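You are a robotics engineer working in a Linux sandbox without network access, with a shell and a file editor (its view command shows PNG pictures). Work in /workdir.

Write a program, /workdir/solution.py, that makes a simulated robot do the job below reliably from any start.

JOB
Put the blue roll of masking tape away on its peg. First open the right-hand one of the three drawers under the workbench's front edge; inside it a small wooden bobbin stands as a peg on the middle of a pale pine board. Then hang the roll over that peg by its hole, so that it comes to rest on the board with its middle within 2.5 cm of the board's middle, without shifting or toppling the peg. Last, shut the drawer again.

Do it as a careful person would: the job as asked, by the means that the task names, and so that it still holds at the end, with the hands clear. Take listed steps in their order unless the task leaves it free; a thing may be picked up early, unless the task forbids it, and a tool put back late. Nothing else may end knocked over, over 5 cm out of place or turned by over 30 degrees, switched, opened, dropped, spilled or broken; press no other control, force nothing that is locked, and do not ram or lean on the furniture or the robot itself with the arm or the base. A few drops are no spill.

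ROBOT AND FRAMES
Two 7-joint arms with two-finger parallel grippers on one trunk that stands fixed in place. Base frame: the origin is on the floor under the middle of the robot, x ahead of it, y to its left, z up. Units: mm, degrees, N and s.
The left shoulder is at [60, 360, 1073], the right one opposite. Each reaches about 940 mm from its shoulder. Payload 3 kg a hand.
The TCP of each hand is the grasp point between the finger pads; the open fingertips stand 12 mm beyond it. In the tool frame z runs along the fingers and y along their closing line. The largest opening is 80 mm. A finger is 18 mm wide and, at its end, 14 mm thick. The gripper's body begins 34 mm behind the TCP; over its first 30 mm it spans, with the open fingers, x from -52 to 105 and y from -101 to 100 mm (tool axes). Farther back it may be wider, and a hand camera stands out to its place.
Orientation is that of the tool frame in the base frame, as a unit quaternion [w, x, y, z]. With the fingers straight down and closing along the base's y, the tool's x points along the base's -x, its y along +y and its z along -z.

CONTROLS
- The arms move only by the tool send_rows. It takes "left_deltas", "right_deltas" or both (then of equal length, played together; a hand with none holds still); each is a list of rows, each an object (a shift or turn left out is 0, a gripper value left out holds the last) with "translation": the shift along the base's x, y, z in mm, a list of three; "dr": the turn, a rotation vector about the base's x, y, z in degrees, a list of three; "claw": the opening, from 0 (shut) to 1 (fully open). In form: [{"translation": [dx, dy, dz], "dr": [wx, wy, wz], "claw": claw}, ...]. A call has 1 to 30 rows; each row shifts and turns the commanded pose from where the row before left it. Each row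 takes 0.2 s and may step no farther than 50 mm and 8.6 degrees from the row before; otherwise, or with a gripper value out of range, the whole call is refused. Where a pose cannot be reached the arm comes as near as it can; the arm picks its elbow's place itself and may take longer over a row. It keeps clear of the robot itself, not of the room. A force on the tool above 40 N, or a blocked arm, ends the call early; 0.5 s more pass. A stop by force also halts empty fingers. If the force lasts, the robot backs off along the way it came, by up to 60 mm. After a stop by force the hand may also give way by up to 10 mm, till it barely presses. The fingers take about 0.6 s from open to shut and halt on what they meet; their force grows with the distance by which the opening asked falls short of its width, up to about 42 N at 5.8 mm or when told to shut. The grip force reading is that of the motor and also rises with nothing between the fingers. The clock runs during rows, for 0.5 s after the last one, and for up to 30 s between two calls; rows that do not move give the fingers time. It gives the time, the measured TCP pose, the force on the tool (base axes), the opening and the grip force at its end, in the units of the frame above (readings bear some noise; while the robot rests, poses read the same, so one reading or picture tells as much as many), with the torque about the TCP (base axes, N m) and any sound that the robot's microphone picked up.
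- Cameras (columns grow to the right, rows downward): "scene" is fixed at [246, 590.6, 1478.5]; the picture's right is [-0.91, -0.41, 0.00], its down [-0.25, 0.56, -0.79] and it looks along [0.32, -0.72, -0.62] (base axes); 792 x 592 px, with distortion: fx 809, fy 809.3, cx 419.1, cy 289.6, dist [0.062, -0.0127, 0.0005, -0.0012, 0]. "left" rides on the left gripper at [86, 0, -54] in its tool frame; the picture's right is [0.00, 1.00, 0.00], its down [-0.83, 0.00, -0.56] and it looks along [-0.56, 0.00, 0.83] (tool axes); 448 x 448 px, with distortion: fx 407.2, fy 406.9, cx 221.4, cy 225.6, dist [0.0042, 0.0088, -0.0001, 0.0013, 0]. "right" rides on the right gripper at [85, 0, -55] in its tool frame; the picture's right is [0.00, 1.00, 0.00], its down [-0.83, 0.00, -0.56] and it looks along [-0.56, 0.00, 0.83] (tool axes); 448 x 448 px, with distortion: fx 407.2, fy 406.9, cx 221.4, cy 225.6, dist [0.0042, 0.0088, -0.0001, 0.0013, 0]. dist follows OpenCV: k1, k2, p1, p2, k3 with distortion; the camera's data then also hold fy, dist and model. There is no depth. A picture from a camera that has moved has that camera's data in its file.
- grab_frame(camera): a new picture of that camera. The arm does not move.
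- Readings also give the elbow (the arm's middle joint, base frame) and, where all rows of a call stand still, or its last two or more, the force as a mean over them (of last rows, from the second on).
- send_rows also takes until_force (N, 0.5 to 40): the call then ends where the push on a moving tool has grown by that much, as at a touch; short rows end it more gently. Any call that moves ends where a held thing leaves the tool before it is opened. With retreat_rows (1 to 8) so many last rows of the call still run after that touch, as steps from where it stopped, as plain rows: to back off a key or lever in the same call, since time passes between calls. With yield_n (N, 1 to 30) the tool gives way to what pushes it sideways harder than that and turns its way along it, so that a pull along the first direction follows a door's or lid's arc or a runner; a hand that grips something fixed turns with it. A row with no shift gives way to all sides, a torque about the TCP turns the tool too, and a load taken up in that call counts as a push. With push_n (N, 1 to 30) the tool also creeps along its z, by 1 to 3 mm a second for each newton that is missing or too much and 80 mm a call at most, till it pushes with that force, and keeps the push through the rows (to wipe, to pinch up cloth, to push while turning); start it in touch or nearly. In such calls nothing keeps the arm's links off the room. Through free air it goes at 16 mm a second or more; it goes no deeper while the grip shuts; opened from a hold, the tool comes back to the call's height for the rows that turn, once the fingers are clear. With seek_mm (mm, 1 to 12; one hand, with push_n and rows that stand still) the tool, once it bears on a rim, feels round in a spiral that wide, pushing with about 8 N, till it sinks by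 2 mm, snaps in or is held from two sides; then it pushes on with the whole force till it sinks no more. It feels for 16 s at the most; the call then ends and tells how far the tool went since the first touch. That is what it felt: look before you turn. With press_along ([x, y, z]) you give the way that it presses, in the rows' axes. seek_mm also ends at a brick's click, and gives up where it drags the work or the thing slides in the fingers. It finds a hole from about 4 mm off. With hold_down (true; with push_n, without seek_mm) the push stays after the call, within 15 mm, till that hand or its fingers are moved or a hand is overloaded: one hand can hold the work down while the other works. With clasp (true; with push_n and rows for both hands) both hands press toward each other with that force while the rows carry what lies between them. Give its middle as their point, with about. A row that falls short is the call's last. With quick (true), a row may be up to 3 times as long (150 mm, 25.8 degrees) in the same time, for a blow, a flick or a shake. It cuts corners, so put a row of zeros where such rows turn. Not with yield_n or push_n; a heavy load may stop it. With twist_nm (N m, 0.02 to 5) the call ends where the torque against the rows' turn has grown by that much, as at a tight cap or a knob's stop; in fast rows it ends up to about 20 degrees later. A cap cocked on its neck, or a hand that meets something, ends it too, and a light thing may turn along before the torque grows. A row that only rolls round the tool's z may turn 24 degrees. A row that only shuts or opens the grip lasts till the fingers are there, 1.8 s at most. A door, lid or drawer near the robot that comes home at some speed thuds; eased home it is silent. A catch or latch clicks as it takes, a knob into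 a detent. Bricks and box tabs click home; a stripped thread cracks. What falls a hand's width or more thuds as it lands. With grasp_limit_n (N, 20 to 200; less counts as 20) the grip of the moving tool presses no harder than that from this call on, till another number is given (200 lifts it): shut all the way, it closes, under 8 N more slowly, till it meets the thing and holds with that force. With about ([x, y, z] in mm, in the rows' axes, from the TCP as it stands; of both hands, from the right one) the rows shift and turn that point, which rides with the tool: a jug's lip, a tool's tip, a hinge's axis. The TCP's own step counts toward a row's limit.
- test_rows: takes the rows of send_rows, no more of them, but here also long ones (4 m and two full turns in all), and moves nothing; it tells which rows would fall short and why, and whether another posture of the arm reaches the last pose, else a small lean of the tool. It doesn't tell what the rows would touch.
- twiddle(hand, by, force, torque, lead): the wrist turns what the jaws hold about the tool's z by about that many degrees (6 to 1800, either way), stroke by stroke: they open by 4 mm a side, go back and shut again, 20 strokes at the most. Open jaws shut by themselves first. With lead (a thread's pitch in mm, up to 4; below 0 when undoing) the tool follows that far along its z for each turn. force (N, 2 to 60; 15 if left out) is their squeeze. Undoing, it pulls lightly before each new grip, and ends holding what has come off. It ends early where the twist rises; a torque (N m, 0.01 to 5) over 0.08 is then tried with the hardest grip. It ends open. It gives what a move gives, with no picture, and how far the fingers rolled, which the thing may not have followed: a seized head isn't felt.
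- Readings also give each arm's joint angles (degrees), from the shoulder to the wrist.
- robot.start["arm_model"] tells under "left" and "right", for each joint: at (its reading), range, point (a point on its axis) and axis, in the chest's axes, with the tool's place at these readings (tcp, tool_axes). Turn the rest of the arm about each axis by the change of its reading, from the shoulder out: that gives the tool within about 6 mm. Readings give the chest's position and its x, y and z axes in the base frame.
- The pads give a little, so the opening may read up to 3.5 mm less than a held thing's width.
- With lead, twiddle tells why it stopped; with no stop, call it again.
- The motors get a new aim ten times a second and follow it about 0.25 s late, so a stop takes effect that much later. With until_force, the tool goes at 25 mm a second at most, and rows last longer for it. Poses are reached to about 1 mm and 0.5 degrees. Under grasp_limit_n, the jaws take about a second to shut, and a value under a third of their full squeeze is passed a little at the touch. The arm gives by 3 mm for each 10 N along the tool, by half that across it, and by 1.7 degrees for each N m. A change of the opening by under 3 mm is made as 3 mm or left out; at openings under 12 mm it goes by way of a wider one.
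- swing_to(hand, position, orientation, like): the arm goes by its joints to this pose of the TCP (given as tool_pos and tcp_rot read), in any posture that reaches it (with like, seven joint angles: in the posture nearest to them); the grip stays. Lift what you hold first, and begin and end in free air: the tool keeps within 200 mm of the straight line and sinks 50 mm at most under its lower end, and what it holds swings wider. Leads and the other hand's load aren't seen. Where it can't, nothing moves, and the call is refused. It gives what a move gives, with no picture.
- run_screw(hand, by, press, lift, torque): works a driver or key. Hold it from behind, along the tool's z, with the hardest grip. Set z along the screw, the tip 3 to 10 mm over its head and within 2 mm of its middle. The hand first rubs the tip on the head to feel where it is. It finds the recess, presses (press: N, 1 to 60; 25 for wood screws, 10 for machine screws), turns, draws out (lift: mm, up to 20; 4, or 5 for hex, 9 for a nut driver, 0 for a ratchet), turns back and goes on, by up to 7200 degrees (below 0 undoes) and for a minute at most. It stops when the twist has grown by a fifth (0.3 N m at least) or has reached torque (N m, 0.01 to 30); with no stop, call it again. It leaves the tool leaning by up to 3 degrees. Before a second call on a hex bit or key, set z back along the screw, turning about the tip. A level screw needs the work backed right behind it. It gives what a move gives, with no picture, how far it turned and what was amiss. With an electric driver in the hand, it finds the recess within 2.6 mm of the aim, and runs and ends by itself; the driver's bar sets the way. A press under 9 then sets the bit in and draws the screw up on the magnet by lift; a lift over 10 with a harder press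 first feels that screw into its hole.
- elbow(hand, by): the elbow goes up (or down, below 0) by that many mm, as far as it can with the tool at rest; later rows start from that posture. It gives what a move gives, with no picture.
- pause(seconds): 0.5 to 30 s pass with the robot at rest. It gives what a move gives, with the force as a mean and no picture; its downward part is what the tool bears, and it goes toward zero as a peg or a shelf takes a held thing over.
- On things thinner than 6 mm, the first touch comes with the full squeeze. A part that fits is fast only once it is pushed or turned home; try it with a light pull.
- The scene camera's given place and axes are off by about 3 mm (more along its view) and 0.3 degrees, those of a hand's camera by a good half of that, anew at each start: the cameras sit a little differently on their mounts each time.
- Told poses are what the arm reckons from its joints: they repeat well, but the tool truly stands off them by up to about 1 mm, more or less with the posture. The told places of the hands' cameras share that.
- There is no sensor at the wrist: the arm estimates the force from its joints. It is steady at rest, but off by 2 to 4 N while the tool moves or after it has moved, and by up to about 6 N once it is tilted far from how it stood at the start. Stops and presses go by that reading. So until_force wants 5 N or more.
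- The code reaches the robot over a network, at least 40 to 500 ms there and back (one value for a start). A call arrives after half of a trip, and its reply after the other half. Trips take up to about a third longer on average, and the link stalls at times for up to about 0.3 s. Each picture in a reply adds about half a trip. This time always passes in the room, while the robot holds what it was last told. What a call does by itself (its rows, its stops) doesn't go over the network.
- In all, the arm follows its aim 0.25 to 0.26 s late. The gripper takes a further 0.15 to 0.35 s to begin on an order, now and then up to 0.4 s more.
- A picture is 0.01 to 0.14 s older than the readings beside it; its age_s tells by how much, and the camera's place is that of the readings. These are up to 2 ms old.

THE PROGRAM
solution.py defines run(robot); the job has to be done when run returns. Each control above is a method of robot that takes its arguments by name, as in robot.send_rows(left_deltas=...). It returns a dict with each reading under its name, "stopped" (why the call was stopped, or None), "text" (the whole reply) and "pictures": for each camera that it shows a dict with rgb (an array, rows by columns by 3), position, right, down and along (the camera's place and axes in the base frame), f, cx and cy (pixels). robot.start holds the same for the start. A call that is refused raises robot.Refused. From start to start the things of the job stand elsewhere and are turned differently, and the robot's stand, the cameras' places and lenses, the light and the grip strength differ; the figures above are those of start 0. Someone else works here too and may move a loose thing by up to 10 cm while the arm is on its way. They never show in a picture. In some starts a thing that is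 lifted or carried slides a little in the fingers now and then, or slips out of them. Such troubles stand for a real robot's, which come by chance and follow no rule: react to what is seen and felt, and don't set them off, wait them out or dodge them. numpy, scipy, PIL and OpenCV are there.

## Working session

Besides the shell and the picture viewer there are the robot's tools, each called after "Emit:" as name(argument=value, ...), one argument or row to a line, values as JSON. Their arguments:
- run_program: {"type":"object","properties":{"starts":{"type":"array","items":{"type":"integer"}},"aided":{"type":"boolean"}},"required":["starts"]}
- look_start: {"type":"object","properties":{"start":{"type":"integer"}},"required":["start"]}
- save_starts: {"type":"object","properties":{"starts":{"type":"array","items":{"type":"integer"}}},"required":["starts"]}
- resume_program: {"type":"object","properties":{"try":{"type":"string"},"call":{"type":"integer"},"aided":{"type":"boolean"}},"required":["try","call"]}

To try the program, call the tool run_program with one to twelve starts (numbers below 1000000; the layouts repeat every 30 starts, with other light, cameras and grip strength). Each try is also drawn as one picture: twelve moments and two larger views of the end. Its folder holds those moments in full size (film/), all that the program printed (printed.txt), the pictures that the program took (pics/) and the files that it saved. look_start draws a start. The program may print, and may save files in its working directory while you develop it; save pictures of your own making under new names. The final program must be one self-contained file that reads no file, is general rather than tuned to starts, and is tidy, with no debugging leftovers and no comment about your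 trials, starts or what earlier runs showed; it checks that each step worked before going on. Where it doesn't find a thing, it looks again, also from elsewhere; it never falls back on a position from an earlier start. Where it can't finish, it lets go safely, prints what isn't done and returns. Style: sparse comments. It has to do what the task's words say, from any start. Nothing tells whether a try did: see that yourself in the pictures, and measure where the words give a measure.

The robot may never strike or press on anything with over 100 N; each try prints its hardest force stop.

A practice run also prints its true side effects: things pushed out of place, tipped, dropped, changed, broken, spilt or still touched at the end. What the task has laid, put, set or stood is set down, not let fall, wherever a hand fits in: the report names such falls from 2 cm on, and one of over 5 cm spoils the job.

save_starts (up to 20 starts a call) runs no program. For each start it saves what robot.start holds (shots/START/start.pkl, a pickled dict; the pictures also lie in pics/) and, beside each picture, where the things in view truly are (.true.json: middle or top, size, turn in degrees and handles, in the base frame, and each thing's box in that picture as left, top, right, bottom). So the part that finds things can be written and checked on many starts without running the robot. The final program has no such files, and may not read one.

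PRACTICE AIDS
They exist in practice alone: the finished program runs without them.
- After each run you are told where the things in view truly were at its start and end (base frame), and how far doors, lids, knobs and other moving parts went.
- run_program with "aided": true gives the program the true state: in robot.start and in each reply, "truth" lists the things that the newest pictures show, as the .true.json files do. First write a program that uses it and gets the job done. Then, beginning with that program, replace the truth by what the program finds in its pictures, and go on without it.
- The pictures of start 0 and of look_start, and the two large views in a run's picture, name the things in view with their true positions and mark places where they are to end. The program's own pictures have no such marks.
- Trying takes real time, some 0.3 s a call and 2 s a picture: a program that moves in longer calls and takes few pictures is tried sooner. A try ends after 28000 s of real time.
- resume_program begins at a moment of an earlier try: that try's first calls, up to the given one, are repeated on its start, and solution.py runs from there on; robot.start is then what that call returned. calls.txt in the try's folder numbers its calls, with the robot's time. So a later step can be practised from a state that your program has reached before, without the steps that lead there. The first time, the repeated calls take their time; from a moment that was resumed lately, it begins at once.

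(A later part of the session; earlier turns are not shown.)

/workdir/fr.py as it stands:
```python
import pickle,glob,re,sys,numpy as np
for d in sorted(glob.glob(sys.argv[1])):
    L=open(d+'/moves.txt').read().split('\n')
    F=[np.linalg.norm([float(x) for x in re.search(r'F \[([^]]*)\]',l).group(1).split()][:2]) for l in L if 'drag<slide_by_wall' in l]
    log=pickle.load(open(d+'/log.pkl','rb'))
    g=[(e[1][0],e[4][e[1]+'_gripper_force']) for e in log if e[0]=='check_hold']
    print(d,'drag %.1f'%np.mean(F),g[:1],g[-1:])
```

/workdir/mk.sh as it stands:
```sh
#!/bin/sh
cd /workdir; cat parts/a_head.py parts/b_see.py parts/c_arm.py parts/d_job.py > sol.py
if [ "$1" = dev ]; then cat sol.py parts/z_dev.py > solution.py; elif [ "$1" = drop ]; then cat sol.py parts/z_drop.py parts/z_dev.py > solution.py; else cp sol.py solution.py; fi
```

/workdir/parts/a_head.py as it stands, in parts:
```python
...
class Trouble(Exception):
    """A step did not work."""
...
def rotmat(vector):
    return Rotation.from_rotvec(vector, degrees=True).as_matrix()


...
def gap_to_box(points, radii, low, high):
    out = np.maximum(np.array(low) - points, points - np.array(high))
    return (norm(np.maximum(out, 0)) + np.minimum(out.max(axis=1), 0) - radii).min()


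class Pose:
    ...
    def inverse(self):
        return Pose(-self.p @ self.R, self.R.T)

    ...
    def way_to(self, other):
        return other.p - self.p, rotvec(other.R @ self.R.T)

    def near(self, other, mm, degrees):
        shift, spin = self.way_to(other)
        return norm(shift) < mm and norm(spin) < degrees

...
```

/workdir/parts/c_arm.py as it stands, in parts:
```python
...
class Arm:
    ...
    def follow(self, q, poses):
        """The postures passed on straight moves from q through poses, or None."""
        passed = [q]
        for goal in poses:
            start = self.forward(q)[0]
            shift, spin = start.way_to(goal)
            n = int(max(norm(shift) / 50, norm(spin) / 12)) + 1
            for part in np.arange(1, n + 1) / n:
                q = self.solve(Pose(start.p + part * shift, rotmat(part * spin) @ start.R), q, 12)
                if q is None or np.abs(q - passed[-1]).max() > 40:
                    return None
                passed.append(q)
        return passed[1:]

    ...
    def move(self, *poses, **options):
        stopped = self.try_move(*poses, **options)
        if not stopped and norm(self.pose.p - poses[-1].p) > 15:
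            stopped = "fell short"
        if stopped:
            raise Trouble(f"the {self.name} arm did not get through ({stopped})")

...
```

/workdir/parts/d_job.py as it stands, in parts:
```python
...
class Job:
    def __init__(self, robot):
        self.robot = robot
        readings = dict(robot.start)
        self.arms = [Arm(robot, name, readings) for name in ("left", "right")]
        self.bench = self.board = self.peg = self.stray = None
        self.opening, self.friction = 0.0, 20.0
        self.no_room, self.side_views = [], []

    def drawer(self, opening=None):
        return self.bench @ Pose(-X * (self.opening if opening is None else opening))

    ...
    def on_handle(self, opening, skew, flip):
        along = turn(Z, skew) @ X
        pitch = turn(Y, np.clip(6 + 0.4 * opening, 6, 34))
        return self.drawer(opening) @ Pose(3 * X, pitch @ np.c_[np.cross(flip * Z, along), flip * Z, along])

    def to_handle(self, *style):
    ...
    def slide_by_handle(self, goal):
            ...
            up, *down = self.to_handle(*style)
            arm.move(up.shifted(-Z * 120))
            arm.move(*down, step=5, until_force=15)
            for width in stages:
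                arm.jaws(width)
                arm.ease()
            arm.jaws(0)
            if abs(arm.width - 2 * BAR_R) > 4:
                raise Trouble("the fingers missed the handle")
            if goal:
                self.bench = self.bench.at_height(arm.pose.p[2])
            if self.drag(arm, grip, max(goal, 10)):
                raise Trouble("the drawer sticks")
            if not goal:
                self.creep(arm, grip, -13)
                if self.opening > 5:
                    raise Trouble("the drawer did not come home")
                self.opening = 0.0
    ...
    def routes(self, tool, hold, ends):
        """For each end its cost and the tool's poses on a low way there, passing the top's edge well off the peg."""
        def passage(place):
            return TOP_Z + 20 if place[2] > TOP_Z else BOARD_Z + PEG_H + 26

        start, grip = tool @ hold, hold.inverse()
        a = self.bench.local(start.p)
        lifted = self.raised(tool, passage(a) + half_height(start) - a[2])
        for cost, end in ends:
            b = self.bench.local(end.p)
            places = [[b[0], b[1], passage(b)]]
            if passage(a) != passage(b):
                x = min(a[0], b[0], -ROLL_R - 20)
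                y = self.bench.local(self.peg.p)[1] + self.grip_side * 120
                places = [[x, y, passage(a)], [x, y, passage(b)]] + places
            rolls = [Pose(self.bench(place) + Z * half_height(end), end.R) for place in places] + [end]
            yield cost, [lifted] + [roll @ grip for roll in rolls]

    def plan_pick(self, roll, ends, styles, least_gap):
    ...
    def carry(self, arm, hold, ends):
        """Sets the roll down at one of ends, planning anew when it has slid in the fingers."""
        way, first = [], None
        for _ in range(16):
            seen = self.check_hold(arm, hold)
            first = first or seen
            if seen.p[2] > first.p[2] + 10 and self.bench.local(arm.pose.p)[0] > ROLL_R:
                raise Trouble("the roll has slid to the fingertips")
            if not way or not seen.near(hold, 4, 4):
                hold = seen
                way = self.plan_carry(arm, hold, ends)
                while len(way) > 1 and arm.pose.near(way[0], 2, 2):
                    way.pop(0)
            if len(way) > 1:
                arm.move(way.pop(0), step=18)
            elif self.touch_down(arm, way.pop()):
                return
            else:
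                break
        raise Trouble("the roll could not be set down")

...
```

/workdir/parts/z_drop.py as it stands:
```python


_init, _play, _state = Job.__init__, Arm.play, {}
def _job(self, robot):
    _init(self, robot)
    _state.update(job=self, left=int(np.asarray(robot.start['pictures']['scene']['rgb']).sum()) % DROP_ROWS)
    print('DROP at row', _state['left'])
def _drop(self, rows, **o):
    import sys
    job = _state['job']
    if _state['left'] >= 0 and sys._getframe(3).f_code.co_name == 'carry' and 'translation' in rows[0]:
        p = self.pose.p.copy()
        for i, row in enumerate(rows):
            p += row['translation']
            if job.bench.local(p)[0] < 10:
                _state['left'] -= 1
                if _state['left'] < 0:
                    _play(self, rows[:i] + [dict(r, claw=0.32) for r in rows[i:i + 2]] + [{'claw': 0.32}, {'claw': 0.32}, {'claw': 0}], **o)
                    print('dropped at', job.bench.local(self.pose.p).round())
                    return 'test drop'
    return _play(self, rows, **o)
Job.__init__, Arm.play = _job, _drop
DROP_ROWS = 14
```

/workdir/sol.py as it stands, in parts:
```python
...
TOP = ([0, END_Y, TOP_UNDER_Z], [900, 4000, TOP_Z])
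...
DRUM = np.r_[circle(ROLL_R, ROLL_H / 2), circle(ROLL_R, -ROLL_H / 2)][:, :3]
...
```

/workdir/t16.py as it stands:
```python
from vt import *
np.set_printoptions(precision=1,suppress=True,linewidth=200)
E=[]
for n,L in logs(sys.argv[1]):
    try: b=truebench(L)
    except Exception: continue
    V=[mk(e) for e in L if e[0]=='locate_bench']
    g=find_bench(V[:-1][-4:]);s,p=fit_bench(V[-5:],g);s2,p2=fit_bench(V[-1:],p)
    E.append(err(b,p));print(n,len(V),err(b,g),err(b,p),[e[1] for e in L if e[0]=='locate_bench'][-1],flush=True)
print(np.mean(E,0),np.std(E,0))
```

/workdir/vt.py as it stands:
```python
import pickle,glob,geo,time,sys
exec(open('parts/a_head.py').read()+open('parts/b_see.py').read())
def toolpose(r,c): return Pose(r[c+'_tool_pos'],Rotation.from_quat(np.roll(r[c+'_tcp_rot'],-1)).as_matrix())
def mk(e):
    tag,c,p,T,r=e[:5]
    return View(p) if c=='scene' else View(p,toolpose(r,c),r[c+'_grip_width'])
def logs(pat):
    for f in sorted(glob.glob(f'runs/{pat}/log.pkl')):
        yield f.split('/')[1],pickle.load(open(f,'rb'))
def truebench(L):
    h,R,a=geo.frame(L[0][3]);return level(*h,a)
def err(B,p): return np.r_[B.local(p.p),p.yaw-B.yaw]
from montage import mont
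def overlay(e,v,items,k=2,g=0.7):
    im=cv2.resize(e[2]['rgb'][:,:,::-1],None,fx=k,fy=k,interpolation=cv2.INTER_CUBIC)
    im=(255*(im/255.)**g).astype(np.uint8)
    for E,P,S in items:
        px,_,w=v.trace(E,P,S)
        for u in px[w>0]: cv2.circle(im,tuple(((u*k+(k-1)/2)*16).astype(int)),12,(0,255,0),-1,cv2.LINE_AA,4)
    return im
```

```bash
cd /workdir; cat t9.py
```

```text
import geo,time,types,sys,pickle,glob
from sol import *
np.set_printoptions(precision=0,suppress=True,linewidth=200)
def toolpose(r,c): return Pose(r[c+'_tool_pos'],Rotation.from_quat(np.roll(r[c+'_tcp_rot'],-1)).as_matrix())
def mk(e):
    tag,c,p,T,r=e[:5]
    return View(p) if c=='scene' else View(p,toolpose(r,c),r[c+'_grip_width'])
for f in sorted(glob.glob('runs/011*/log.pkl'))[int(sys.argv[1])::2]:
    s=int(f.split('start')[1].split('/')[0]);L=pickle.load(open(f,'rb'))
    d,T=geo.load(s);h,R,a=geo.frame(T)
    j=Job(types.SimpleNamespace(start=d));j.bench=level(*h,a);j.opening=359
    j.peg=Pose(np.array(L[-1][3]['beech bobbin']['centre'])-18*Z,j.bench.R)
    roll=find_roll([mk(e) for e in L[-3:]],j.bench,.6);t=time.time()
    print(s,j.bench.local(roll.p),'tilt %.0f'%roll.tilt,end=' ')
    for nm,ends,g in (('direct',j.on_peg(),(product([1],range(-90,91,15),(0,12,22,28,33)),7)),('via top',j.on_top(),(product((1,-1),range(-175,180,10),range(-60,61,5)),3))):
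      try:
        arm,q,(spin,hold)=j.plan_pick(roll,ends,*g)
        g=roll@level(0,0,0,spin)@hold.inverse();P=arm.follow(q,[g@Pose(-Z*100),g])
        arm.readings.update({arm.name+'_joint angles':P[-1],arm.name+'_tool_pos':g.p,arm.name+'_tcp_rot':np.roll(Rotation.from_matrix(g.R).as_quat(),1)})
        w=j.plan_carry(arm,hold,ends);P2=arm.follow(P[-1],w)
        print(nm,arm.name,'spin',spin,'side %.0f lean %.0f'%(-hold.p[1],np.degrees(np.arcsin(hold.inverse().R[0,2]))),'end yaw %.0f tilt %.0f'%(w[-1].yaw-a,(w[-1]@hold).tilt),'slack %.0f %.0f gap %.0f %.0f'%(arm.slack(P),arm.slack(P2),j.clearance(np.vstack([arm.balls(x) for x in P])),j.clearance(np.vstack([arm.balls(x) for x in P2]))),end=' ')
        break
      except Trouble as e: print(nm,'FAIL',end=' ')
    print('t %.1f'%(time.time()-t),flush=True)
```

```bash
cd /workdir; (./mk.sh; OMP_NUM_THREADS=1 python3 t9.py 0 & OMP_NUM_THREADS=1 python3 t9.py 1; wait) | sort -n; cp parts/d_job.py parts/d_job3.py; cp parts/c_arm.py parts/c_arm3.py; cp parts/a_head.py parts/a_head3.py
python3 - <<'E'
import re
def sub(f,a,b):
    s=open(f).read(); assert s.count(a)==1,(a,s.count(a)); open(f,'w').write(s.replace(a,b))
J='parts/d_job.py'
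sub(J,"""        self.no_room, self.side_views = [], []
""","""        self.handle_depths = [0, -5, 5]
        self.no_room, self.side_views = [], []
""")
sub(J,"""        return self.drawer(opening) @ Pose(3 * X, pitch @ np.c_[np.cross(flip * Z, along), flip * Z, along])
""","""        axes = pitch @ np.c_[np.cross(flip * Z, along), flip * Z, along]
        return self.drawer(opening) @ Pose(X * self.handle_depths[0], axes)
""")
sub(J,"""                raise Trouble("the fingers missed the handle")
""","""                self.handle_depths.append(self.handle_depths.pop(0))
                raise Trouble("the fingers missed the handle")
""")
sub(J,"""            yield cost, [lifted] + [roll @ grip for roll in rolls]
""","""            poses = [roll @ grip for roll in rolls]
            midway = self.bench.inverse() @ lifted.toward(poses[0], 0.5) @ hold
            if gap_to_box(midway(DRUM), 0, *TOP) > 3:
                yield cost, [lifted] + poses
""")
sub(J,"""                arm.move(way.pop(0), step=18)
""","""                care = {"until_force": 15} if (arm.pose @ hold).tilt > 20 else {}
                arm.move(way.pop(0), step=18, **care)
""")
sub('parts/a_head.py',"""    def near(self""","""    def toward(self, other, part):
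        shift, spin = self.way_to(other)
        return Pose(self.p + part * shift, rotmat(part * spin) @ self.R)

    def near(self""")
sub('parts/c_arm.py',"Pose(start.p + part * shift, rotmat(part * spin) @ start.R)","start.toward(goal, part)")
E
echo; (./mk.sh; OMP_NUM_THREADS=1 python3 t9.py 0 & OMP_NUM_THREADS=1 python3 t9.py 1; wait) | sort -n
```

```text
0 [-33.  31. -15.] tilt 23 direct FAIL via top right spin 25 side 47 lean 40 end yaw 45 tilt 0 slack 19 16 gap 9 15 t 4.7
2 [-69. 161. -13.] tilt 24 direct FAIL via top right spin 5 side -47 lean 30 end yaw 0 tilt 0 slack 22 21 gap 12 13 t 3.8
3 [-22.  57. -12.] tilt 27 direct FAIL via top left spin 25 side 47 lean 55 end yaw 0 tilt 25 slack 26 16 gap 7 16 t 5.7
5 [ -42. -123.   10.] tilt 93 direct FAIL via top right spin -155 side 47 lean 40 end yaw 90 tilt 25 slack 27 25 gap 18 16 t 3.3
7 [-30. 148. -37.] tilt 1 direct FAIL via top left spin -15 side -47 lean 10 end yaw -45 tilt 0 slack 25 25 gap 5 9 t 4.4
8 [-22.  29. -13.] tilt 21 direct FAIL via top right spin 25 side 47 lean 50 end yaw 0 tilt 0 slack 9 9 gap 7 15 t 5.4
10 [-119.   73.   -0.] tilt 1 direct right spin 30 side 47 lean 12 end yaw 21 tilt 0 slack 28 18 gap 27 15 t 1.1
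11 [-187.   39.  -15.] tilt 20 direct left spin -75 side 47 lean 12 end yaw 21 tilt 0 slack 10 10 gap 15 14 t 2.1
13 [-99.   0.   2.] tilt 2 direct right spin 0 side 47 lean 12 end yaw 0 tilt 0 slack 36 25 gap 50 16 t 0.4
17 [-26.  82. -34.] tilt 1 direct FAIL via top right spin -15 side -47 lean 15 end yaw 0 tilt 0 slack 37 30 gap 6 7 t 4.3
23 [-178.   18.  -15.] tilt 20 direct left spin -90 side 47 lean 22 end yaw 21 tilt 0 slack 12 10 gap 19 16 t 1.8
28 [-98.  16. -11.] tilt 26 direct left spin 15 side 47 lean 12 end yaw 10 tilt 0 slack 50 23 gap 16 16 t 0.7

0 [-33.  31. -15.] tilt 23 direct FAIL via top right spin 25 side 47 lean 40 end yaw 45 tilt 0 slack 19 16 gap 9 15 t 5.0
2 [-69. 161. -13.] tilt 24 direct FAIL via top right spin 5 side -47 lean 30 end yaw 0 tilt 0 slack 22 21 gap 12 13 t 4.3
3 [-22.  57. -12.] tilt 27 direct FAIL via top left spin 25 side 47 lean 55 end yaw 0 tilt 25 slack 26 16 gap 7 16 t 5.8
5 [ -42. -123.   10.] tilt 93 direct FAIL via top right spin -155 side 47 lean 35 end yaw 135 tilt 25 slack 24 36 gap 11 18 t 3.9
7 [-30. 148. -37.] tilt 1 direct FAIL via top left spin -15 side -47 lean 10 end yaw -45 tilt 0 slack 25 25 gap 5 9 t 4.9
8 [-22.  29. -13.] tilt 21 direct FAIL via top right spin 25 side 47 lean 50 end yaw 0 tilt 0 slack 9 9 gap 7 15 t 5.5
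10 [-119.   73.   -0.] tilt 1 direct right spin 30 side 47 lean 12 end yaw 21 tilt 0 slack 28 18 gap 27 15 t 1.1
11 [-187.   39.  -15.] tilt 20 direct left spin -75 side 47 lean 12 end yaw 21 tilt 0 slack 10 10 gap 15 14 t 2.3
13 [-99.   0.   2.] tilt 2 direct right spin 0 side 47 lean 12 end yaw 0 tilt 0 slack 36 25 gap 50 16 t 0.5
17 [-26.  82. -34.] tilt 1 direct FAIL via top right spin -15 side -47 lean 15 end yaw 0 tilt 0 slack 37 30 gap 6 7 t 4.5
23 [-178.   18.  -15.] tilt 20 direct left spin -90 side 47 lean 22 end yaw 21 tilt 0 slack 12 10 gap 19 16 t 1.8
28 [-98.  16. -11.] tilt 26 direct left spin 15 side 47 lean 12 end yaw 10 tilt 0 slack 50 23 gap 16 16 t 0.7
```

```bash
cd /workdir; ./mk.sh dev; python3 -c "import ast;ast.parse(open('solution.py').read())"
```

```text
(no output)
```

Emit:
run_program(
  starts=[47,59,0,31,34,36,45,48,52,55,77,86],
  aided=true,
)

```text
start 47: the program ran to its end; ended at 222 s after 110 calls; force stops 1, the hardest at 40 N; side effects: none; picture: runs/015_start47/film.png
truly, at the start (base frame, mm): right bench drawer middle [874.0, 36.0, 720.0], slid to 0.0 (shut 0.0, open 359.0); masking tape middle [845.0, 183.0, 880.0], turned -70.0 degrees
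truly, at the end (base frame, mm): right bench drawer middle [874.0, 36.0, 720.0], slid to 0.0 (shut 0.0, open 359.0); masking tape middle [898.0, -65.0, 721.0], turned -69.0 degrees; pine shelf blank middle [896.0, -74.0, 696.0], turned 2.0 degrees; beech bobbin middle [896.0, -74.0, 726.0], turned -88.0 degrees
truly, parts that move: right bench drawer slides from 0 (shut) to 359 (open) mm: 0 at the start, 0 to 355 on the way, 0 at the end; second screw thread slides from 0 (shut) to 12 (open) mm: 0 at the start, 0 to 0 on the way, 0 at the end; second brass screw turns from 0 (shut) to 2160 (open) degrees: 0 at the start, 0 to 0 on the way, 0 at the end; middle bench drawer slides from 0 (shut) to 359 (open) mm: 0 at the start, 0 to 0 on the way, 0 at the end; walnut peg slides from 0 (shut) to 22 (open) mm: 0 at the start, 0 to 0 on the way, 0 at the end; brass screw turns from 0 (shut) to 2160 (open) degrees: 0 at the start, 0 to 0 on the way, 0 at the end; screw thread slides from 0 (shut) to 12 (open) mm: 0 at the start, 0 to 0 on the way, 0 at the end
The roll hangs on its peg and the drawer is shut.

start 59: the program ran to its end; ended at 243 s after 110 calls; force stops 0; side effects: none; picture: runs/015_start59/film.png
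truly, at the start (base frame, mm): right bench drawer middle [966.0, -76.0, 711.0], slid to 0.0 (shut 0.0, open 359.0); masking tape middle [776.0, -102.0, 871.0], turned 155.0 degrees
truly, at the end (base frame, mm): right bench drawer middle [966.0, -76.0, 711.0], slid to 0.0 (shut 0.0, open 359.0); masking tape middle [970.0, -208.0, 712.0], turned 110.0 degrees; pine shelf blank middle [964.0, -214.0, 687.0], turned -38.0 degrees; beech bobbin middle [964.0, -214.0, 717.0], turned -128.0 degrees
truly, parts that move: right bench drawer slides from 0 (shut) to 359 (open) mm: 0 at the start, 0 to 358.4 on the way, 0 at the end; second screw thread slides from 0 (shut) to 12 (open) mm: 0 at the start, 0 to 0 on the way, 0 at the end; second brass screw turns from 0 (shut) to 2160 (open) degrees: 0 at the start, 0 to 0 on the way, 0 at the end; brass screw turns from 0 (shut) to 2160 (open) degrees: 0 at the start, 0 to 0 on the way, 0 at the end; screw thread slides from 0 (shut) to 12 (open) mm: 0 at the start, 0 to 0 on the way, 0 at the end
The roll hangs on its peg and the drawer is shut.

start 0: the program ran to its end; ended at 224 s after 135 calls; force stops 0; side effects: none; picture: runs/015_start0/film.png
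truly, at the start (base frame, mm): right bench drawer middle [752.0, -130.0, 711.0], slid to 0.0 (shut 0.0, open 359.0); masking tape middle [723.0, -2.0, 871.0], turned -172.0 degrees; walnut peg middle [843.0, 191.0, 909.0], slid to 0.0 (shut 0.0, open 22.0); brass screw middle [895.0, 71.0, 914.0], turned to 0.0 degrees (shut 0.0, open 2160.0); screw thread middle [895.0, 71.0, 906.0], slid to 0.0 (shut 0.0, open 12.0); oak frame rail middle [840.0, 246.0, 879.0], turned -87.0 degrees; second brass screw middle [899.0, 7.0, 914.0], turned to 0.0 degrees (shut 0.0, open 2160.0); brass hinge leaf middle [901.0, 39.0, 903.0], turned -87.0 degrees; second screw thread middle [899.0, 7.0, 906.0], slid to 0.0 (shut 0.0, open 12.0); hinge board middle [897.0, 39.0, 879.0], turned -87.0 degrees; oak stile middle [893.0, 194.0, 879.0], turned -87.0 degrees
truly, at the end (base frame, mm): right bench drawer middle [752.0, -130.0, 711.0], slid to 0.0 (shut 0.0, open 359.0)
truly, parts that move: right bench drawer slides from 0 (shut) to 359 (open) mm: 0 at the start, 0 to 354.9 on the way, 0 at the end; walnut peg slides from 0 (shut) to 22 (open) mm: 0 at the start, 0 to 0 on the way, 0 at the end; brass screw turns from 0 (shut) to 2160 (open) degrees: 0 at the start, 0 to 0 on the way, 0 at the end; screw thread slides from 0 (shut) to 12 (open) mm: 0 at the start, 0 to 0 on the way, 0 at the end; second brass screw turns from 0 (shut) to 2160 (open) degrees: 0 at the start, 0 to 0 on the way, 0 at the end; second screw thread slides from 0 (shut) to 12 (open) mm: 0 at the start, 0 to 0 on the way, 0 at the end
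Looking for the roll again: the left arm did not get through (stopped in row 10 (left hand): the held thing left the tool).
The roll hangs on its peg and the drawer is shut.

start 31: the program ran to its end; ended at 149 s after 70 calls; force stops 0; side effects: none; picture: runs/015_start31/film.png
truly, at the start (base frame, mm): right bench drawer middle [780.0, 41.0, 711.0], slid to 0.0 (shut 0.0, open 359.0); masking tape middle [735.0, -73.0, 871.0], turned -99.0 degrees; walnut peg middle [883.0, 358.0, 909.0], slid to 0.0 (shut 0.0, open 22.0); brass screw middle [931.0, 236.0, 914.0], turned to 0.0 degrees (shut 0.0, open 2160.0); second brass screw middle [932.0, 172.0, 914.0], turned to 0.0 degrees (shut 0.0, open 2160.0); screw thread middle [931.0, 236.0, 906.0], slid to 0.0 (shut 0.0, open 12.0); second screw thread middle [932.0, 172.0, 906.0], slid to 0.0 (shut 0.0, open 12.0); brass hinge leaf middle [935.0, 204.0, 903.0], turned -89.0 degrees; hinge board middle [932.0, 204.0, 879.0], turned -89.0 degrees; oak frame rail middle [882.0, 413.0, 879.0], turned -89.0 degrees
truly, at the end (base frame, mm): right bench drawer middle [731.0, 40.0, 711.0], slid to 48.8 (shut 0.0, open 359.0); masking tape middle [735.0, -73.0, 871.0], turned -99.0 degrees
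truly, parts that move: right bench drawer slides from 0 (shut) to 359 (open) mm: 0 at the start, 0 to 48.8 on the way, 48.8 at the end; walnut peg slides from 0 (shut) to 22 (open) mm: 0 at the start, 0 to 0 on the way, 0 at the end; brass screw turns from 0 (shut) to 2160 (open) degrees: 0 at the start, 0 to 0 on the way, 0 at the end; second brass screw turns from 0 (shut) to 2160 (open) degrees: 0 at the start, 0 to 0 on the way, 0 at the end; screw thread slides from 0 (shut) to 12 (open) mm: 0 at the start, 0 to 0 on the way, 0 at the end; second screw thread slides from 0 (shut) to 12 (open) mm: 0 at the start, 0 to 0 on the way, 0 at the end
Looking at the drawer again: the drawer slipped from the fingers.
Looking at the drawer again: the drawer slipped from the fingers.
Looking at the drawer again: the drawer slipped from the fingers.
Stopped: the drawer slipped from the fingers. Not done: open the drawer, hang the roll on the peg, shut the drawer.

start 34: the program ran to its end; ended at 197 s after 111 calls; force stops 0; side effects: none; picture: runs/015_start34/film.png
truly, at the start (base frame, mm): right bench drawer middle [943.0, -59.0, 716.0], slid to 0.0 (shut 0.0, open 359.0); masking tape middle [865.0, -4.0, 876.0], turned -57.0 degrees
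truly, at the end (base frame, mm): right bench drawer middle [943.0, -59.0, 716.0], slid to -0.0 (shut 0.0, open 359.0); masking tape middle [1048.0, -161.0, 717.0], turned -55.0 degrees; pine shelf blank middle [1048.0, -170.0, 692.0], turned 0.0 degrees; beech bobbin middle [1048.0, -170.0, 722.0], turned -90.0 degrees
truly, parts that move: right bench drawer slides from 0 (shut) to 359 (open) mm: 0 at the start, 0 to 355.6 on the way, -0 at the end; second screw thread slides from 0 (shut) to 12 (open) mm: 0 at the start, 0 to 0 on the way, 0 at the end; second brass screw turns from 0 (shut) to 2160 (open) degrees: 0 at the start, 0 to 0 on the way, 0 at the end; brass screw turns from 0 (shut) to 2160 (open) degrees: 0 at the start, 0 to 0 on the way, 0 at the end; walnut peg slides from 0 (shut) to 22 (open) mm: 0 at the start, 0 to 0 on the way, 0 at the end
The roll hangs on its peg and the drawer is shut.

start 36: the program ran to its end; ended at 206 s after 108 calls; force stops 0; side effects: none; picture: runs/015_start36/film.png
truly, at the start (base frame, mm): right bench drawer middle [776.0, 108.0, 704.0], slid to 0.0 (shut 0.0, open 359.0); masking tape middle [686.0, 342.0, 864.0], turned -26.0 degrees; walnut peg middle [855.0, 432.0, 903.0], slid to 0.0 (shut 0.0, open 22.0); oak frame rail middle [850.0, 487.0, 872.0], turned -84.0 degrees; brass screw middle [912.0, 314.0, 907.0], turned to 0.0 degrees (shut 0.0, open 2160.0); screw thread middle [912.0, 314.0, 900.0], slid to 0.0 (shut 0.0, open 12.0); second brass screw middle [918.0, 251.0, 907.0], turned to 0.0 degrees (shut 0.0, open 2160.0); brass hinge leaf middle [918.0, 283.0, 896.0], turned -84.0 degrees; second screw thread middle [918.0, 251.0, 900.0], slid to 0.0 (shut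 0.0, open 12.0); hinge board middle [915.0, 282.0, 872.0], turned -84.0 degrees; oak stile middle [905.0, 437.0, 872.0], turned -84.0 degrees
truly, at the end (base frame, mm): right bench drawer middle [776.0, 108.0, 704.0], slid to 0.0 (shut 0.0, open 359.0); masking tape middle [893.0, 20.0, 705.0], turned -18.0 degrees; pine shelf blank middle [900.0, 10.0, 680.0], turned 6.0 degrees; beech bobbin middle [900.0, 10.0, 711.0], turned -84.0 degrees
truly, parts that move: right bench drawer slides from 0 (shut) to 359 (open) mm: 0 at the start, 0 to 356.3 on the way, 0 at the end; walnut peg slides from 0 (shut) to 22 (open) mm: 0 at the start, 0 to 0 on the way, 0 at the end; brass screw turns from 0 (shut) to 2160 (open) degrees: 0 at the start, 0 to 0 on the way, 0 at the end; screw thread slides from 0 (shut) to 12 (open) mm: 0 at the start, 0 to 0 on the way, 0 at the end; second brass screw turns from 0 (shut) to 2160 (open) degrees: 0 at the start, 0 to 0 on the way, 0 at the end; second screw thread slides from 0 (shut) to 12 (open) mm: 0 at the start, 0 to 0 on the way, 0 at the end; middle bench drawer slides from 0 (shut) to 359 (open) mm: 0 at the start, 0 to 0 on the way, 0 at the end
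The roll hangs on its peg and the drawer is shut.

start 45: the program ran to its end; ended at 238 s after 108 calls; force stops 0; side effects: none; picture: runs/015_start45/film.png
truly, at the start (base frame, mm): right bench drawer middle [804.0, 66.0, 704.0], slid to 0.0 (shut 0.0, open 359.0); masking tape middle [646.0, 240.0, 864.0], turned -154.0 degrees
truly, at the end (base frame, mm): right bench drawer middle [804.0, 66.0, 704.0], slid to -0.0 (shut 0.0, open 359.0); masking tape middle [881.0, -36.0, 705.0], turned -168.0 degrees; pine shelf blank middle [881.0, -45.0, 680.0], turned -1.0 degrees; beech bobbin middle [880.0, -45.0, 711.0], turned -91.0 degrees
truly, parts that move: right bench drawer slides from 0 (shut) to 359 (open) mm: 0 at the start, 0 to 358.8 on the way, -0 at the end; second screw thread slides from 0 (shut) to 12 (open) mm: 0 at the start, 0 to 0 on the way, 0 at the end; second brass screw turns from 0 (shut) to 2160 (open) degrees: 0 at the start, 0 to 0 on the way, 0 at the end; walnut peg slides from 0 (shut) to 22 (open) mm: 0 at the start, 0 to 0 on the way, 0 at the end; brass screw turns from 0 (shut) to 2160 (open) degrees: 0 at the start, 0 to 0 on the way, 0 at the end; screw thread slides from 0 (shut) to 12 (open) mm: 0 at the start, 0 to 0 on the way, 0 at the end
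The roll hangs on its peg and the drawer is shut.

start 48: the program ran to its end; ended at 223 s after 123 calls; force stops 1, the hardest at 40 N; side effects: none; picture: runs/015_start48/film.png
truly, at the start (base frame, mm): right bench drawer middle [846.0, 110.0, 710.0], slid to 0.0 (shut 0.0, open 359.0); masking tape middle [727.0, 88.0, 870.0], turned -178.0 degrees
truly, at the end (base frame, mm): right bench drawer middle [846.0, 110.0, 710.0], slid to 0.0 (shut 0.0, open 359.0); masking tape middle [910.0, 14.0, 711.0], turned 170.0 degrees; pine shelf blank middle [909.0, 4.0, 686.0], turned 5.0 degrees; beech bobbin middle [908.0, 4.0, 717.0], turned -85.0 degrees
truly, parts that move: right bench drawer slides from 0 (shut) to 359 (open) mm: 0 at the start, 0 to 358.4 on the way, 0 at the end; second screw thread slides from 0 (shut) to 12 (open) mm: 0 at the start, 0 to 0 on the way, 0 at the end; second brass screw turns from 0 (shut) to 2160 (open) degrees: 0 at the start, 0 to 0 on the way, 0 at the end
Looking at the drawer again: the drawer sticks.
The roll hangs on its peg and the drawer is shut.

start 52: the program ran to its end; ended at 200 s after 109 calls; force stops 0; side effects: none; picture: runs/015_start52/film.png
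truly, at the start (base frame, mm): right bench drawer middle [791.0, 6.0, 703.0], slid to 0.0 (shut 0.0, open 359.0); masking tape middle [724.0, 47.0, 863.0], turned -144.0 degrees; walnut peg middle [903.0, 321.0, 901.0], slid to 0.0 (shut 0.0, open 22.0); brass screw middle [947.0, 197.0, 906.0], turned to 0.0 degrees (shut 0.0, open 2160.0); screw thread middle [947.0, 197.0, 898.0], slid to 0.0 (shut 0.0, open 12.0); second brass screw middle [947.0, 133.0, 906.0], turned to 0.0 degrees (shut 0.0, open 2160.0); second screw thread middle [947.0, 133.0, 898.0], slid to 0.0 (shut 0.0, open 12.0); brass hinge leaf middle [950.0, 165.0, 894.0], turned -90.0 degrees; hinge board middle [947.0, 165.0, 870.0], turned -90.0 degrees; oak frame rail middle [903.0, 376.0, 870.0], turned -90.0 degrees; oak stile middle [953.0, 320.0, 870.0], turned -90.0 degrees
truly, at the end (base frame, mm): right bench drawer middle [791.0, 6.0, 703.0], slid to -0.0 (shut 0.0, open 359.0); masking tape middle [785.0, -95.0, 704.0], turned -145.0 degrees; pine shelf blank middle [785.0, -104.0, 679.0], turned 0.0 degrees; beech bobbin middle [785.0, -104.0, 709.0], turned -90.0 degrees
truly, parts that move: right bench drawer slides from 0 (shut) to 359 (open) mm: 0 at the start, 0 to 358.5 on the way, -0 at the end; walnut peg slides from 0 (shut) to 22 (open) mm: 0 at the start, 0 to 0 on the way, 0 at the end; brass screw turns from 0 (shut) to 2160 (open) degrees: 0 at the start, 0 to 0 on the way, 0 at the end; screw thread slides from 0 (shut) to 12 (open) mm: 0 at the start, 0 to 0 on the way, 0 at the end; second brass screw turns from 0 (shut) to 2160 (open) degrees: 0 at the start, 0 to 0 on the way, 0 at the end; second screw thread slides from 0 (shut) to 12 (open) mm: 0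 at the start, 0 to 0 on the way, 0 at the end
The roll hangs on its peg and the drawer is shut.

start 55: the program ran to its end; ended at 189 s after 106 calls; force stops 0; side effects: none; picture: runs/015_start55/film.png
truly, at the start (base frame, mm): right bench drawer middle [820.0, 13.0, 712.0], slid to 0.0 (shut 0.0, open 359.0); masking tape middle [684.0, 168.0, 872.0], turned -56.0 degrees
truly, at the end (base frame, mm): right bench drawer middle [820.0, 13.0, 712.0], slid to 0.0 (shut 0.0, open 359.0); masking tape middle [834.0, -90.0, 713.0], turned -60.0 degrees; pine shelf blank middle [835.0, -99.0, 688.0], turned -5.0 degrees; beech bobbin middle [835.0, -99.0, 719.0], turned -95.0 degrees
truly, parts that move: right bench drawer slides from 0 (shut) to 359 (open) mm: 0 at the start, 0 to 358.8 on the way, 0 at the end; second screw thread slides from 0 (shut) to 12 (open) mm: 0 at the start, 0 to 0 on the way, 0 at the end; second brass screw turns from 0 (shut) to 2160 (open) degrees: 0 at the start, 0 to 0 on the way, 0 at the end; brass screw turns from 0 (shut) to 2160 (open) degrees: 0 at the start, 0 to 0 on the way, 0 at the end; screw thread slides from 0 (shut) to 12 (open) mm: 0 at the start, 0 to 0 on the way, 0 at the end; walnut peg slides from 0 (shut) to 22 (open) mm: 0 at the start, 0 to 0 on the way, 0 at the end
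The roll hangs on its peg and the drawer is shut.

start 77: the program ran to its end; ended at 205 s after 124 calls; force stops 0; side effects: none; picture: runs/015_start77/film.png
truly, at the start (base frame, mm): right bench drawer middle [874.0, 36.0, 721.0], slid to 0.0 (shut 0.0, open 359.0); masking tape middle [845.0, 183.0, 881.0], turned -70.0 degrees
truly, at the end (base frame, mm): right bench drawer middle [874.0, 36.0, 721.0], slid to 0.0 (shut 0.0, open 359.0); masking tape middle [895.0, -65.0, 722.0], turned -59.0 degrees; pine shelf blank middle [895.0, -74.0, 697.0], turned 2.0 degrees; beech bobbin middle [895.0, -74.0, 727.0], turned -88.0 degrees
truly, parts that move: right bench drawer slides from 0 (shut) to 359 (open) mm: 0 at the start, 0 to 358.7 on the way, 0 at the end; second screw thread slides from 0 (shut) to 12 (open) mm: 0 at the start, 0 to 0 on the way, 0 at the end; second brass screw turns from 0 (shut) to 2160 (open) degrees: 0 at the start, 0 to 0 on the way, 0 at the end; brass screw turns from 0 (shut) to 2160 (open) degrees: 0 at the start, 0 to 0 on the way, 0 at the end; screw thread slides from 0 (shut) to 12 (open) mm: 0 at the start, 0 to 0 on the way, 0 at the end; middle bench drawer slides from 0 (shut) to 359 (open) mm: 0 at the start, 0 to 0 on the way, 0 at the end; walnut peg slides from 0 (shut) to 22 (open) mm: 0 at the start, 0 to 0 on the way, 0 at the end
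Looking for the roll again: the roll is no longer where it was.
The roll hangs on its peg and the drawer is shut.

start 86: the program ran to its end; ended at 208 s after 112 calls; force stops 1, the hardest at 40 N; side effects: none; picture: runs/015_start86/film.png
truly, at the start (base frame, mm): right bench drawer middle [947.0, 139.0, 710.0], slid to 0.0 (shut 0.0, open 359.0); masking tape middle [891.0, 5.0, 870.0], turned -78.0 degrees
truly, at the end (base frame, mm): right bench drawer middle [947.0, 139.0, 710.0], slid to 0.0 (shut 0.0, open 359.0); masking tape middle [1079.0, 44.0, 711.0], turned -49.0 degrees; pine shelf blank middle [1080.0, 35.0, 686.0], turned 2.0 degrees; beech bobbin middle [1080.0, 35.0, 716.0], turned -88.0 degrees
truly, parts that move: right bench drawer slides from 0 (shut) to 359 (open) mm: 0 at the start, 0 to 356.8 on the way, 0 at the end; second screw thread slides from 0 (shut) to 12 (open) mm: 0 at the start, 0 to 0 on the way, 0 at the end
The roll hangs on its peg and the drawer is shut.
```

```bash
cd /workdir; OMP_NUM_THREADS=1 python3 t16.py '015*'; sed 's/ q \[[^]]*\]//' runs/015_start31/moves.txt | cut -c1-170 | grep -v "begin\|check_opening<" | tail -60; python3 fr.py 'runs/015*'
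```

```text
015_start0 3 [-6.3  8.   9.6  0.3] [-5.5  7.4  7.9  0.3] left
015_start31 3 [-2.9  1.4  1.6  0.2] [-2.6  1.3  1.2  0.2] right
015_start34 3 [ 3.5 -2.7 -2.7 -0.2] [ 2.8 -2.1 -2.5 -0.2] left
015_start36 3 [  7.6  -5.2 -12.   -0.1] [ 3.3 -3.4 -4.1 -0.1] right
015_start45 3 [-3.   1.3  2.2  0.1] [-2.3  1.   0.9  0.1] right
015_start47 3 [ 4.3 -4.  -5.5 -0.1] [ 4.4 -4.  -5.8 -0.2] right
015_start48 3 [-4.1  2.3  4.4 -0.2] [-2.4  1.8  1.7 -0.2] right
015_start52 3 [ 1.1 -2.7 -2.5  0.2] [ 0.7 -2.4 -1.9  0.2] left
015_start55 3 [-1.3  5.2  1.3 -0.3] [-1.3  5.2  1.8 -0.3] right
015_start59 3 [-0.5  2.8 -1.3  0. ] [-0.6  2.6 -1.4  0.1] left
015_start77 3 [ 0.9  3.3 -0.  -0.2] [-0.4  3.4  1.6 -0.1] right
015_start86 3 [ 4.1  0.1 -4.7 -0.2] [ 2.   0.  -1.9 -0. ] right
[-0.2  0.9 -0.2 -0. ] [2.8 3.3 3.4 0.2]
2.1 left locate_bench<open_drawer [ 399.4  210.1 1179.1] F [-0.6  0.   0. ] w 80.0 
4.3 right locate_bench<open_drawer [ 399.9 -209.8 1180.2] F [-0.2 -0.9 -1. ] w 80.0 
   picture 0 locate_bench left tape [735.0, -73.0, 871.0] 0 drawer 0.0 peg None
   picture 1 locate_bench right tape [735.0, -73.0, 871.0] 0 drawer 0.0 peg None
   find_bench [563.1  37.4 722.6] yaw 1.6 tilt 0.0 (1.8 s)
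14.2 right locate_bench<open_drawer [403.2  33.  913.3] F [-1.1 -0.4  0.1] w 80.0 
   picture 2 locate_bench right tape [735.0, -73.0, 871.0] 0 drawer 0.0 peg None
17.0 right withdraw<locate_bench [ 403.3   33.  1049.8] F [-0.4 -0.5 -1.5] w 80.0 
21.2 right jaws<slide_by_handle [ 493.5   35.  1048.7] F [-1.7  1.5 -0.1] w 52.0 
22.9 right slide_by_handle<slide_to [493.8  36.3 929.4] F [-1.3  1.   0.1] w 52.0 
29.8 right slide_by_handle<slide_to [493.3  35.8 782.6] F [-1.6  1.5  0.1] w 52.0 
36.2 right slide_by_handle<slide_to [563.1  37.7 723.7] F [-2.4  0.8  0.3] w 52.0 
37.8 right jaws<slide_by_handle [563.1  37.6 723.8] F [-2.5  0.9  0. ] w 32.0 
39.1 right jaws<slide_by_handle [563.1  37.6 723.7] F [-2.4  0.9  0. ] w 24.0 
40.4 right jaws<slide_by_handle [563.1  37.6 723.7] F [-2.4  0.8  0.1] w 18.0 
41.9 right jaws<slide_by_handle [563.   37.5 723.2] F [-3.2  1.2 -2.2] w 13.5 
43.2 right jaws<slide_by_handle [562.7  37.4 721.3] F [-3.7  2.2 -5.7] w 9.9 
44.9 right drag<slide_by_handle [524.7  36.7 723.8] F [-1.6  0.9 -0.5] w 0.0 stopped in row 5 (right hand): the held thing left the tool stopped in row 5 (right hand): th
46.5 right jaws<slide_by_handle [524.8  36.7 723.9] F [-1.4  1.3 -0.2] w 51.7 
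48.5 right slide_by_handle<slide_to [455.3  34.  720.8] F [-1.3  1.1  1.1] w 51.7 
51.5 right slide_by_handle<slide_to [ 454.6   34.5 1049.8] F [-1.5  1.2 -1. ] w 51.7 
   picture 3 check_opening right tape [735.0, -73.0, 871.0] 0 drawer 3.0 peg None
   find_opening 1.4473490517370706 (0.1 s)
   picture 4 check_opening right tape [735.0, -73.0, 871.0] 0 drawer 3.0 peg None
   find_opening 1.1231776849485486 (0.1 s)
64.2 right jaws<slide_by_handle [ 492.7   34.9 1047.8] F [-0.9  0.5 -1.4] w 51.7 
66.1 right slide_by_handle<slide_to [492.   35.7 929. ] F [-1.2  1.6  0. ] w 51.7 
73.0 right slide_by_handle<slide_to [491.4  36.  781.4] F [-1.3  1.7 -0.9] w 51.7 
79.4 right slide_by_handle<slide_to [562.4  37.4 722.6] F [-2.2  1.5 -1.7] w 51.7 
80.9 right jaws<slide_by_handle [562.   37.4 722.5] F [-2.3  1.5 -1.7] w 31.7 
82.2 right jaws<slide_by_handle [562.   37.4 722.5] F [-2.2  1.5 -1.6] w 23.6 
83.6 right jaws<slide_by_handle [562.1  37.4 722.5] F [-2.3  1.5 -1.5] w 17.7 
85.0 right jaws<slide_by_handle [562.   37.4 722.4] F [-2.2  1.6 -1.8] w 12.7 
86.4 right jaws<slide_by_handle [561.5  37.2 721.1] F [-4.8  2.2 -2.2] w 9.9 
88.3 right drag<slide_by_handle [512.1  36.1 723.1] F [-1.4  0.5 -1.2] w 0.0 stopped in row 6 (right hand): the held thing left the tool stopped in row 6 (right hand): th
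90.0 right jaws<slide_by_handle [512.4  36.  723.4] F [-1.2  0.5 -0.8] w 51.9 
92.0 right slide_by_handle<slide_to [442.3  33.8 721.4] F [-1.8  0.7 -1.1] w 51.9 
94.9 right slide_by_handle<slide_to [ 443.9   33.7 1047.8] F [-0.6  2.3 -1.2] w 51.9 
   picture 5 check_opening right tape [735.0, -73.0, 871.0] 0 drawer 13.3 peg None
   find_opening 12.934217363648504 (0.1 s)
   picture 6 check_opening right tape [735.0, -73.0, 871.0] 0 drawer 13.3 peg None
   find_opening 11.677954896202221 (0.1 s)
107.9 right jaws<slide_by_handle [ 481.8   34.7 1048.1] F [-0.7  0.8 -0.6] w 51.9 
109.7 right slide_by_handle<slide_to [481.5  35.6 928. ] F [-1.2  0.5 -0.5] w 51.9 
116.5 right slide_by_handle<slide_to [482.   35.3 780.8] F [-1.7  1.2  0.3] w 51.9 
123.0 right slide_by_handle<slide_to [551.7  37.4 722. ] F [-3.3  1.1 -1.1] w 51.9 
124.4 right jaws<slide_by_handle [552.1  37.3 721.9] F [-1.8  1.1 -0.8] w 31.9 
125.8 right jaws<slide_by_handle [552.2  37.2 722. ] F [-1.5  1.1 -0.9] w 23.9 
127.1 right jaws<slide_by_handle [552.2  37.2 722. ] F [-1.8  1.1 -0.9] w 17.9 
128.6 right jaws<slide_by_handle [552.2  37.2 722. ] F [-1.8  1.  -0.9] w 12.9 
130.8 right jaws<slide_by_handle [551.8  36.9 721.2] F [-3.9  1.  -2. ] w 9.9 
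132.9 right drag<slide_by_handle [508.4  34.8 727.4] F [15.1  1.6  0.3] w 9.9 
134.4 right drag<slide_by_handle [478.6  35.6 724.5] F [-1.3  0.7 -0.3] w 0.0 stopped in row 3 (right hand): the held thing left the tool stopped in row 3 (right hand): t
136.7 right jaws<slide_by_handle [477.6  35.5 723.4] F [-1.7  0.8 -0.1] w 51.9 
138.0 right slide_by_handle<slide_to [454.6  34.4 738.1] F [-0.2  0.7 -0.7] w 51.9 
140.8 right slide_by_handle<slide_to [ 453.1   34.7 1048.8] F [-1.6  1.1 -0.7] w 51.9 
   picture 7 check_opening right tape [735.0, -73.0, 871.0] 0 drawer 48.8 peg None
   find_opening 48.80485950775359 (0.1 s)
   picture 8 check_opening right tape [735.0, -73.0, 871.0] 0 drawer 48.8 peg None
   find_opening 50.106565636209375 (0.1 s)
runs/015_start0 drag 10.1 [('l', 41.9)] [('l', 41.9)]
runs/015_start31 drag nan [] []
runs/015_start34 drag 12.2 [('l', 35.1)] [('l', 34.9)]
runs/015_start36 drag 16.4 [('l', 32.4)] [('l', 32.4)]
runs/015_start45 drag 16.8 [('l', 37.1)] [('l', 36.8)]
runs/015_start47 drag 13.9 [('l', 23.1)] [('l', 22.8)]
runs/015_start48 drag 8.8 [('r', 37.9)] [('r', 38.0)]
runs/015_start52 drag 10.2 [('l', 43.7)] [('l', 43.8)]
runs/015_start55 drag 14.2 [('l', 21.8)] [('l', 21.6)]
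runs/015_start59 drag 17.2 [('l', 38.3)] [('l', 37.8)]
runs/015_start77 drag 9.2 [('l', 32.6)] [('l', 31.7)]
runs/015_start86 drag 11.5 [('l', 41.6)] [('l', 41.2)]
numpy/_core/fromnumeric.py:3860: RuntimeWarning: Mean of empty slice.
  return _methods._mean(a, axis=axis, dtype=dtype,
numpy/_core/_methods.py:144: RuntimeWarning: invalid value encountered in scalar divide
  ret = ret.dtype.type(ret / rcount)
```

```bash
cd /workdir; for s in 47 48 86; do echo == $s; grep -B7 -A4 "passed its limit" runs/015_start$s/moves.txt | sed 's/ q \[[^]]*\]//' | cut -c1-170; done
```

```text
== 47
52.2 right slide_by_handle<slide_to [463.3  18.4 744.2] F [-0.6 -0.1 -0.7] w 52.0 
54.8 right slide_by_handle<slide_to [ 465.7   17.2 1055.9] F [-0.3 -0.4 -1.1] w 52.0 
58.0 right park<begin [ 399.6 -499.7 1130.1] F [-0.3 -0.4 -0.2] w 52.0 
61.0 left begin<slide_by_wall [ 537.7   20.8 1055.9] F [-0.3 -0.6  0.7] w 80.0 
63.1 left jaws<slide_by_wall [ 537.2   19.5 1056. ] F [ 0.2 -0.7  0.5] w 60.0 
65.5 left slide_by_wall<slide_to [536.9  19.6 820.6] F [1.3 0.7 0.3] w 60.0 
67.9 left slide_by_wall<slide_to [537.1  20.  782.1] F [1.4 0.9 1.7] w 60.0 
70.0 left jaws<slide_by_wall [534.8  19.7 782.9] F [0.9 1.  3.5] w 22.0 stopped in row 4 (left hand): the force on the tool passed its limit at 40 N (the readings are fro
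72.0 left drag<slide_by_wall [481.   18.4 781.9] F [13.  -0.1 -1.9] w 23.8  stops so far: 1, the hardest at 40 N
74.2 left drag<slide_by_wall [418.3  16.2 781.9] F [13.5 -2.4 -3.2] w 23.5  stops so far: 1, the hardest at 40 N
76.2 left drag<slide_by_wall [361.2  14.2 782.4] F [13.   0.3 -2.4] w 23.8  stops so far: 1, the hardest at 40 N
79.8 left drag<creep [349.7  13.7 782.3] F [12.8  0.2 -1.8] w 23.8  stops so far: 1, the hardest at 40 N
== 48
157.7 right begin<slide_by_handle [ 431.8   77.7 1047.4] F [-0.5  2.5  0.1] w 59.9 
158.9 right jaws<slide_by_handle [ 431.9   77.6 1047.4] F [-0.4  2.4  0.2] w 36.0 
160.4 right slide_by_handle<slide_to [430.5  77.7 926.8] F [-1.   1.8 -0.4] w 36.0 
167.0 right slide_by_handle<slide_to [430.4  77.4 776.5] F [-1.   1.1  1. ] w 36.0 
170.6 right slide_by_handle<slide_to [454.6  79.4 719.9] F [-0.1  2.5  0.1] w 36.0 
171.8 right jaws<slide_by_handle [454.5  79.4 719.9] F [-0.1  2.4  0.2] w 18.0 
173.1 right jaws<slide_by_handle [455.4  79.5 720.9] F [0.6 1.7 3. ] w 13.3 
174.2 right jaws<slide_by_handle [456.7  79.8 721.9] F [-0.5  2.4 -0.1] w 9.7 stopped in row 1 (right hand): the force on the tool passed its limit at 40 N (the readings 
175.1 right drag<slide_by_handle [457.1  79.8 721.9] F [-0.2  2.9 -0.9] w 9.9 stopped in row 2 (right hand): the held thing left the tool stops so far: 1, the hardest at 
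176.4 right jaws<slide_by_handle [457.1  79.8 721.8] F [-2.3  1.6 -1. ] w 35.8  stops so far: 1, the hardest at 40 N
177.4 right slide_by_handle<slide_to [431.4  77.6 737. ] F [-1.5  1.8 -0.8] w 35.8  stops so far: 1, the hardest at 40 N
179.9 right slide_by_handle<slide_to [ 431.6   77.7 1047.6] F [-1.6  1.7 -0.5] w 35.8  stops so far: 1, the hardest at 40 N
== 86
169.3 left begin<slide_by_handle [ 534.6  121.3 1046.3] F [ 0.2  1.7 -1. ] w 26.5 
170.3 left jaws<slide_by_handle [ 535.1  121.3 1045.9] F [-0.4  1.2 -1.3] w 35.9 
171.7 left slide_by_handle<slide_to [534.8 122.7 925.4] F [-0.3  2.1 -0.3] w 35.9 
178.2 left slide_by_handle<slide_to [535.2 122.2 776. ] F [ 0.6  1.6 -0.6] w 35.9 
181.6 left slide_by_handle<slide_to [559.3 123.7 718.7] F [ 0.1  2.  -0.1] w 35.9 
182.8 left jaws<slide_by_handle [559.3 123.7 718.7] F [ 0.   1.9 -0.2] w 17.6 
184.0 left jaws<slide_by_handle [559.6 123.7 719.2] F [0.7 1.5 0. ] w 12.9 
184.9 left jaws<slide_by_handle [560.5 123.7 720.1] F [-0.3  1.7  0.2] w 9.8 stopped in row 1 (left hand): the force on the tool passed its limit at 40 N (the readings ar
186.7 left drag<slide_by_handle [610.7 125.9 720.1] F [-11.9   2.4   1.5] w 9.8  stops so far: 1, the hardest at 40 N
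188.5 left drag<slide_by_handle [671.  128.1 719.9] F [-8.4  0.  -0.4] w 9.8  stops so far: 1, the hardest at 40 N
190.3 left drag<slide_by_handle [725.6 130.5 718.9] F [-10.7   2.1   0.3] w 9.8  stops so far: 1, the hardest at 40 N
193.9 left drag<creep [734.5 131.  719. ] F [ 1.4  1.6 -1.3] w 9.8 stopped in row 15 (left hand): the force on the tool changed by as much as was asked stops so far: 1, t
```

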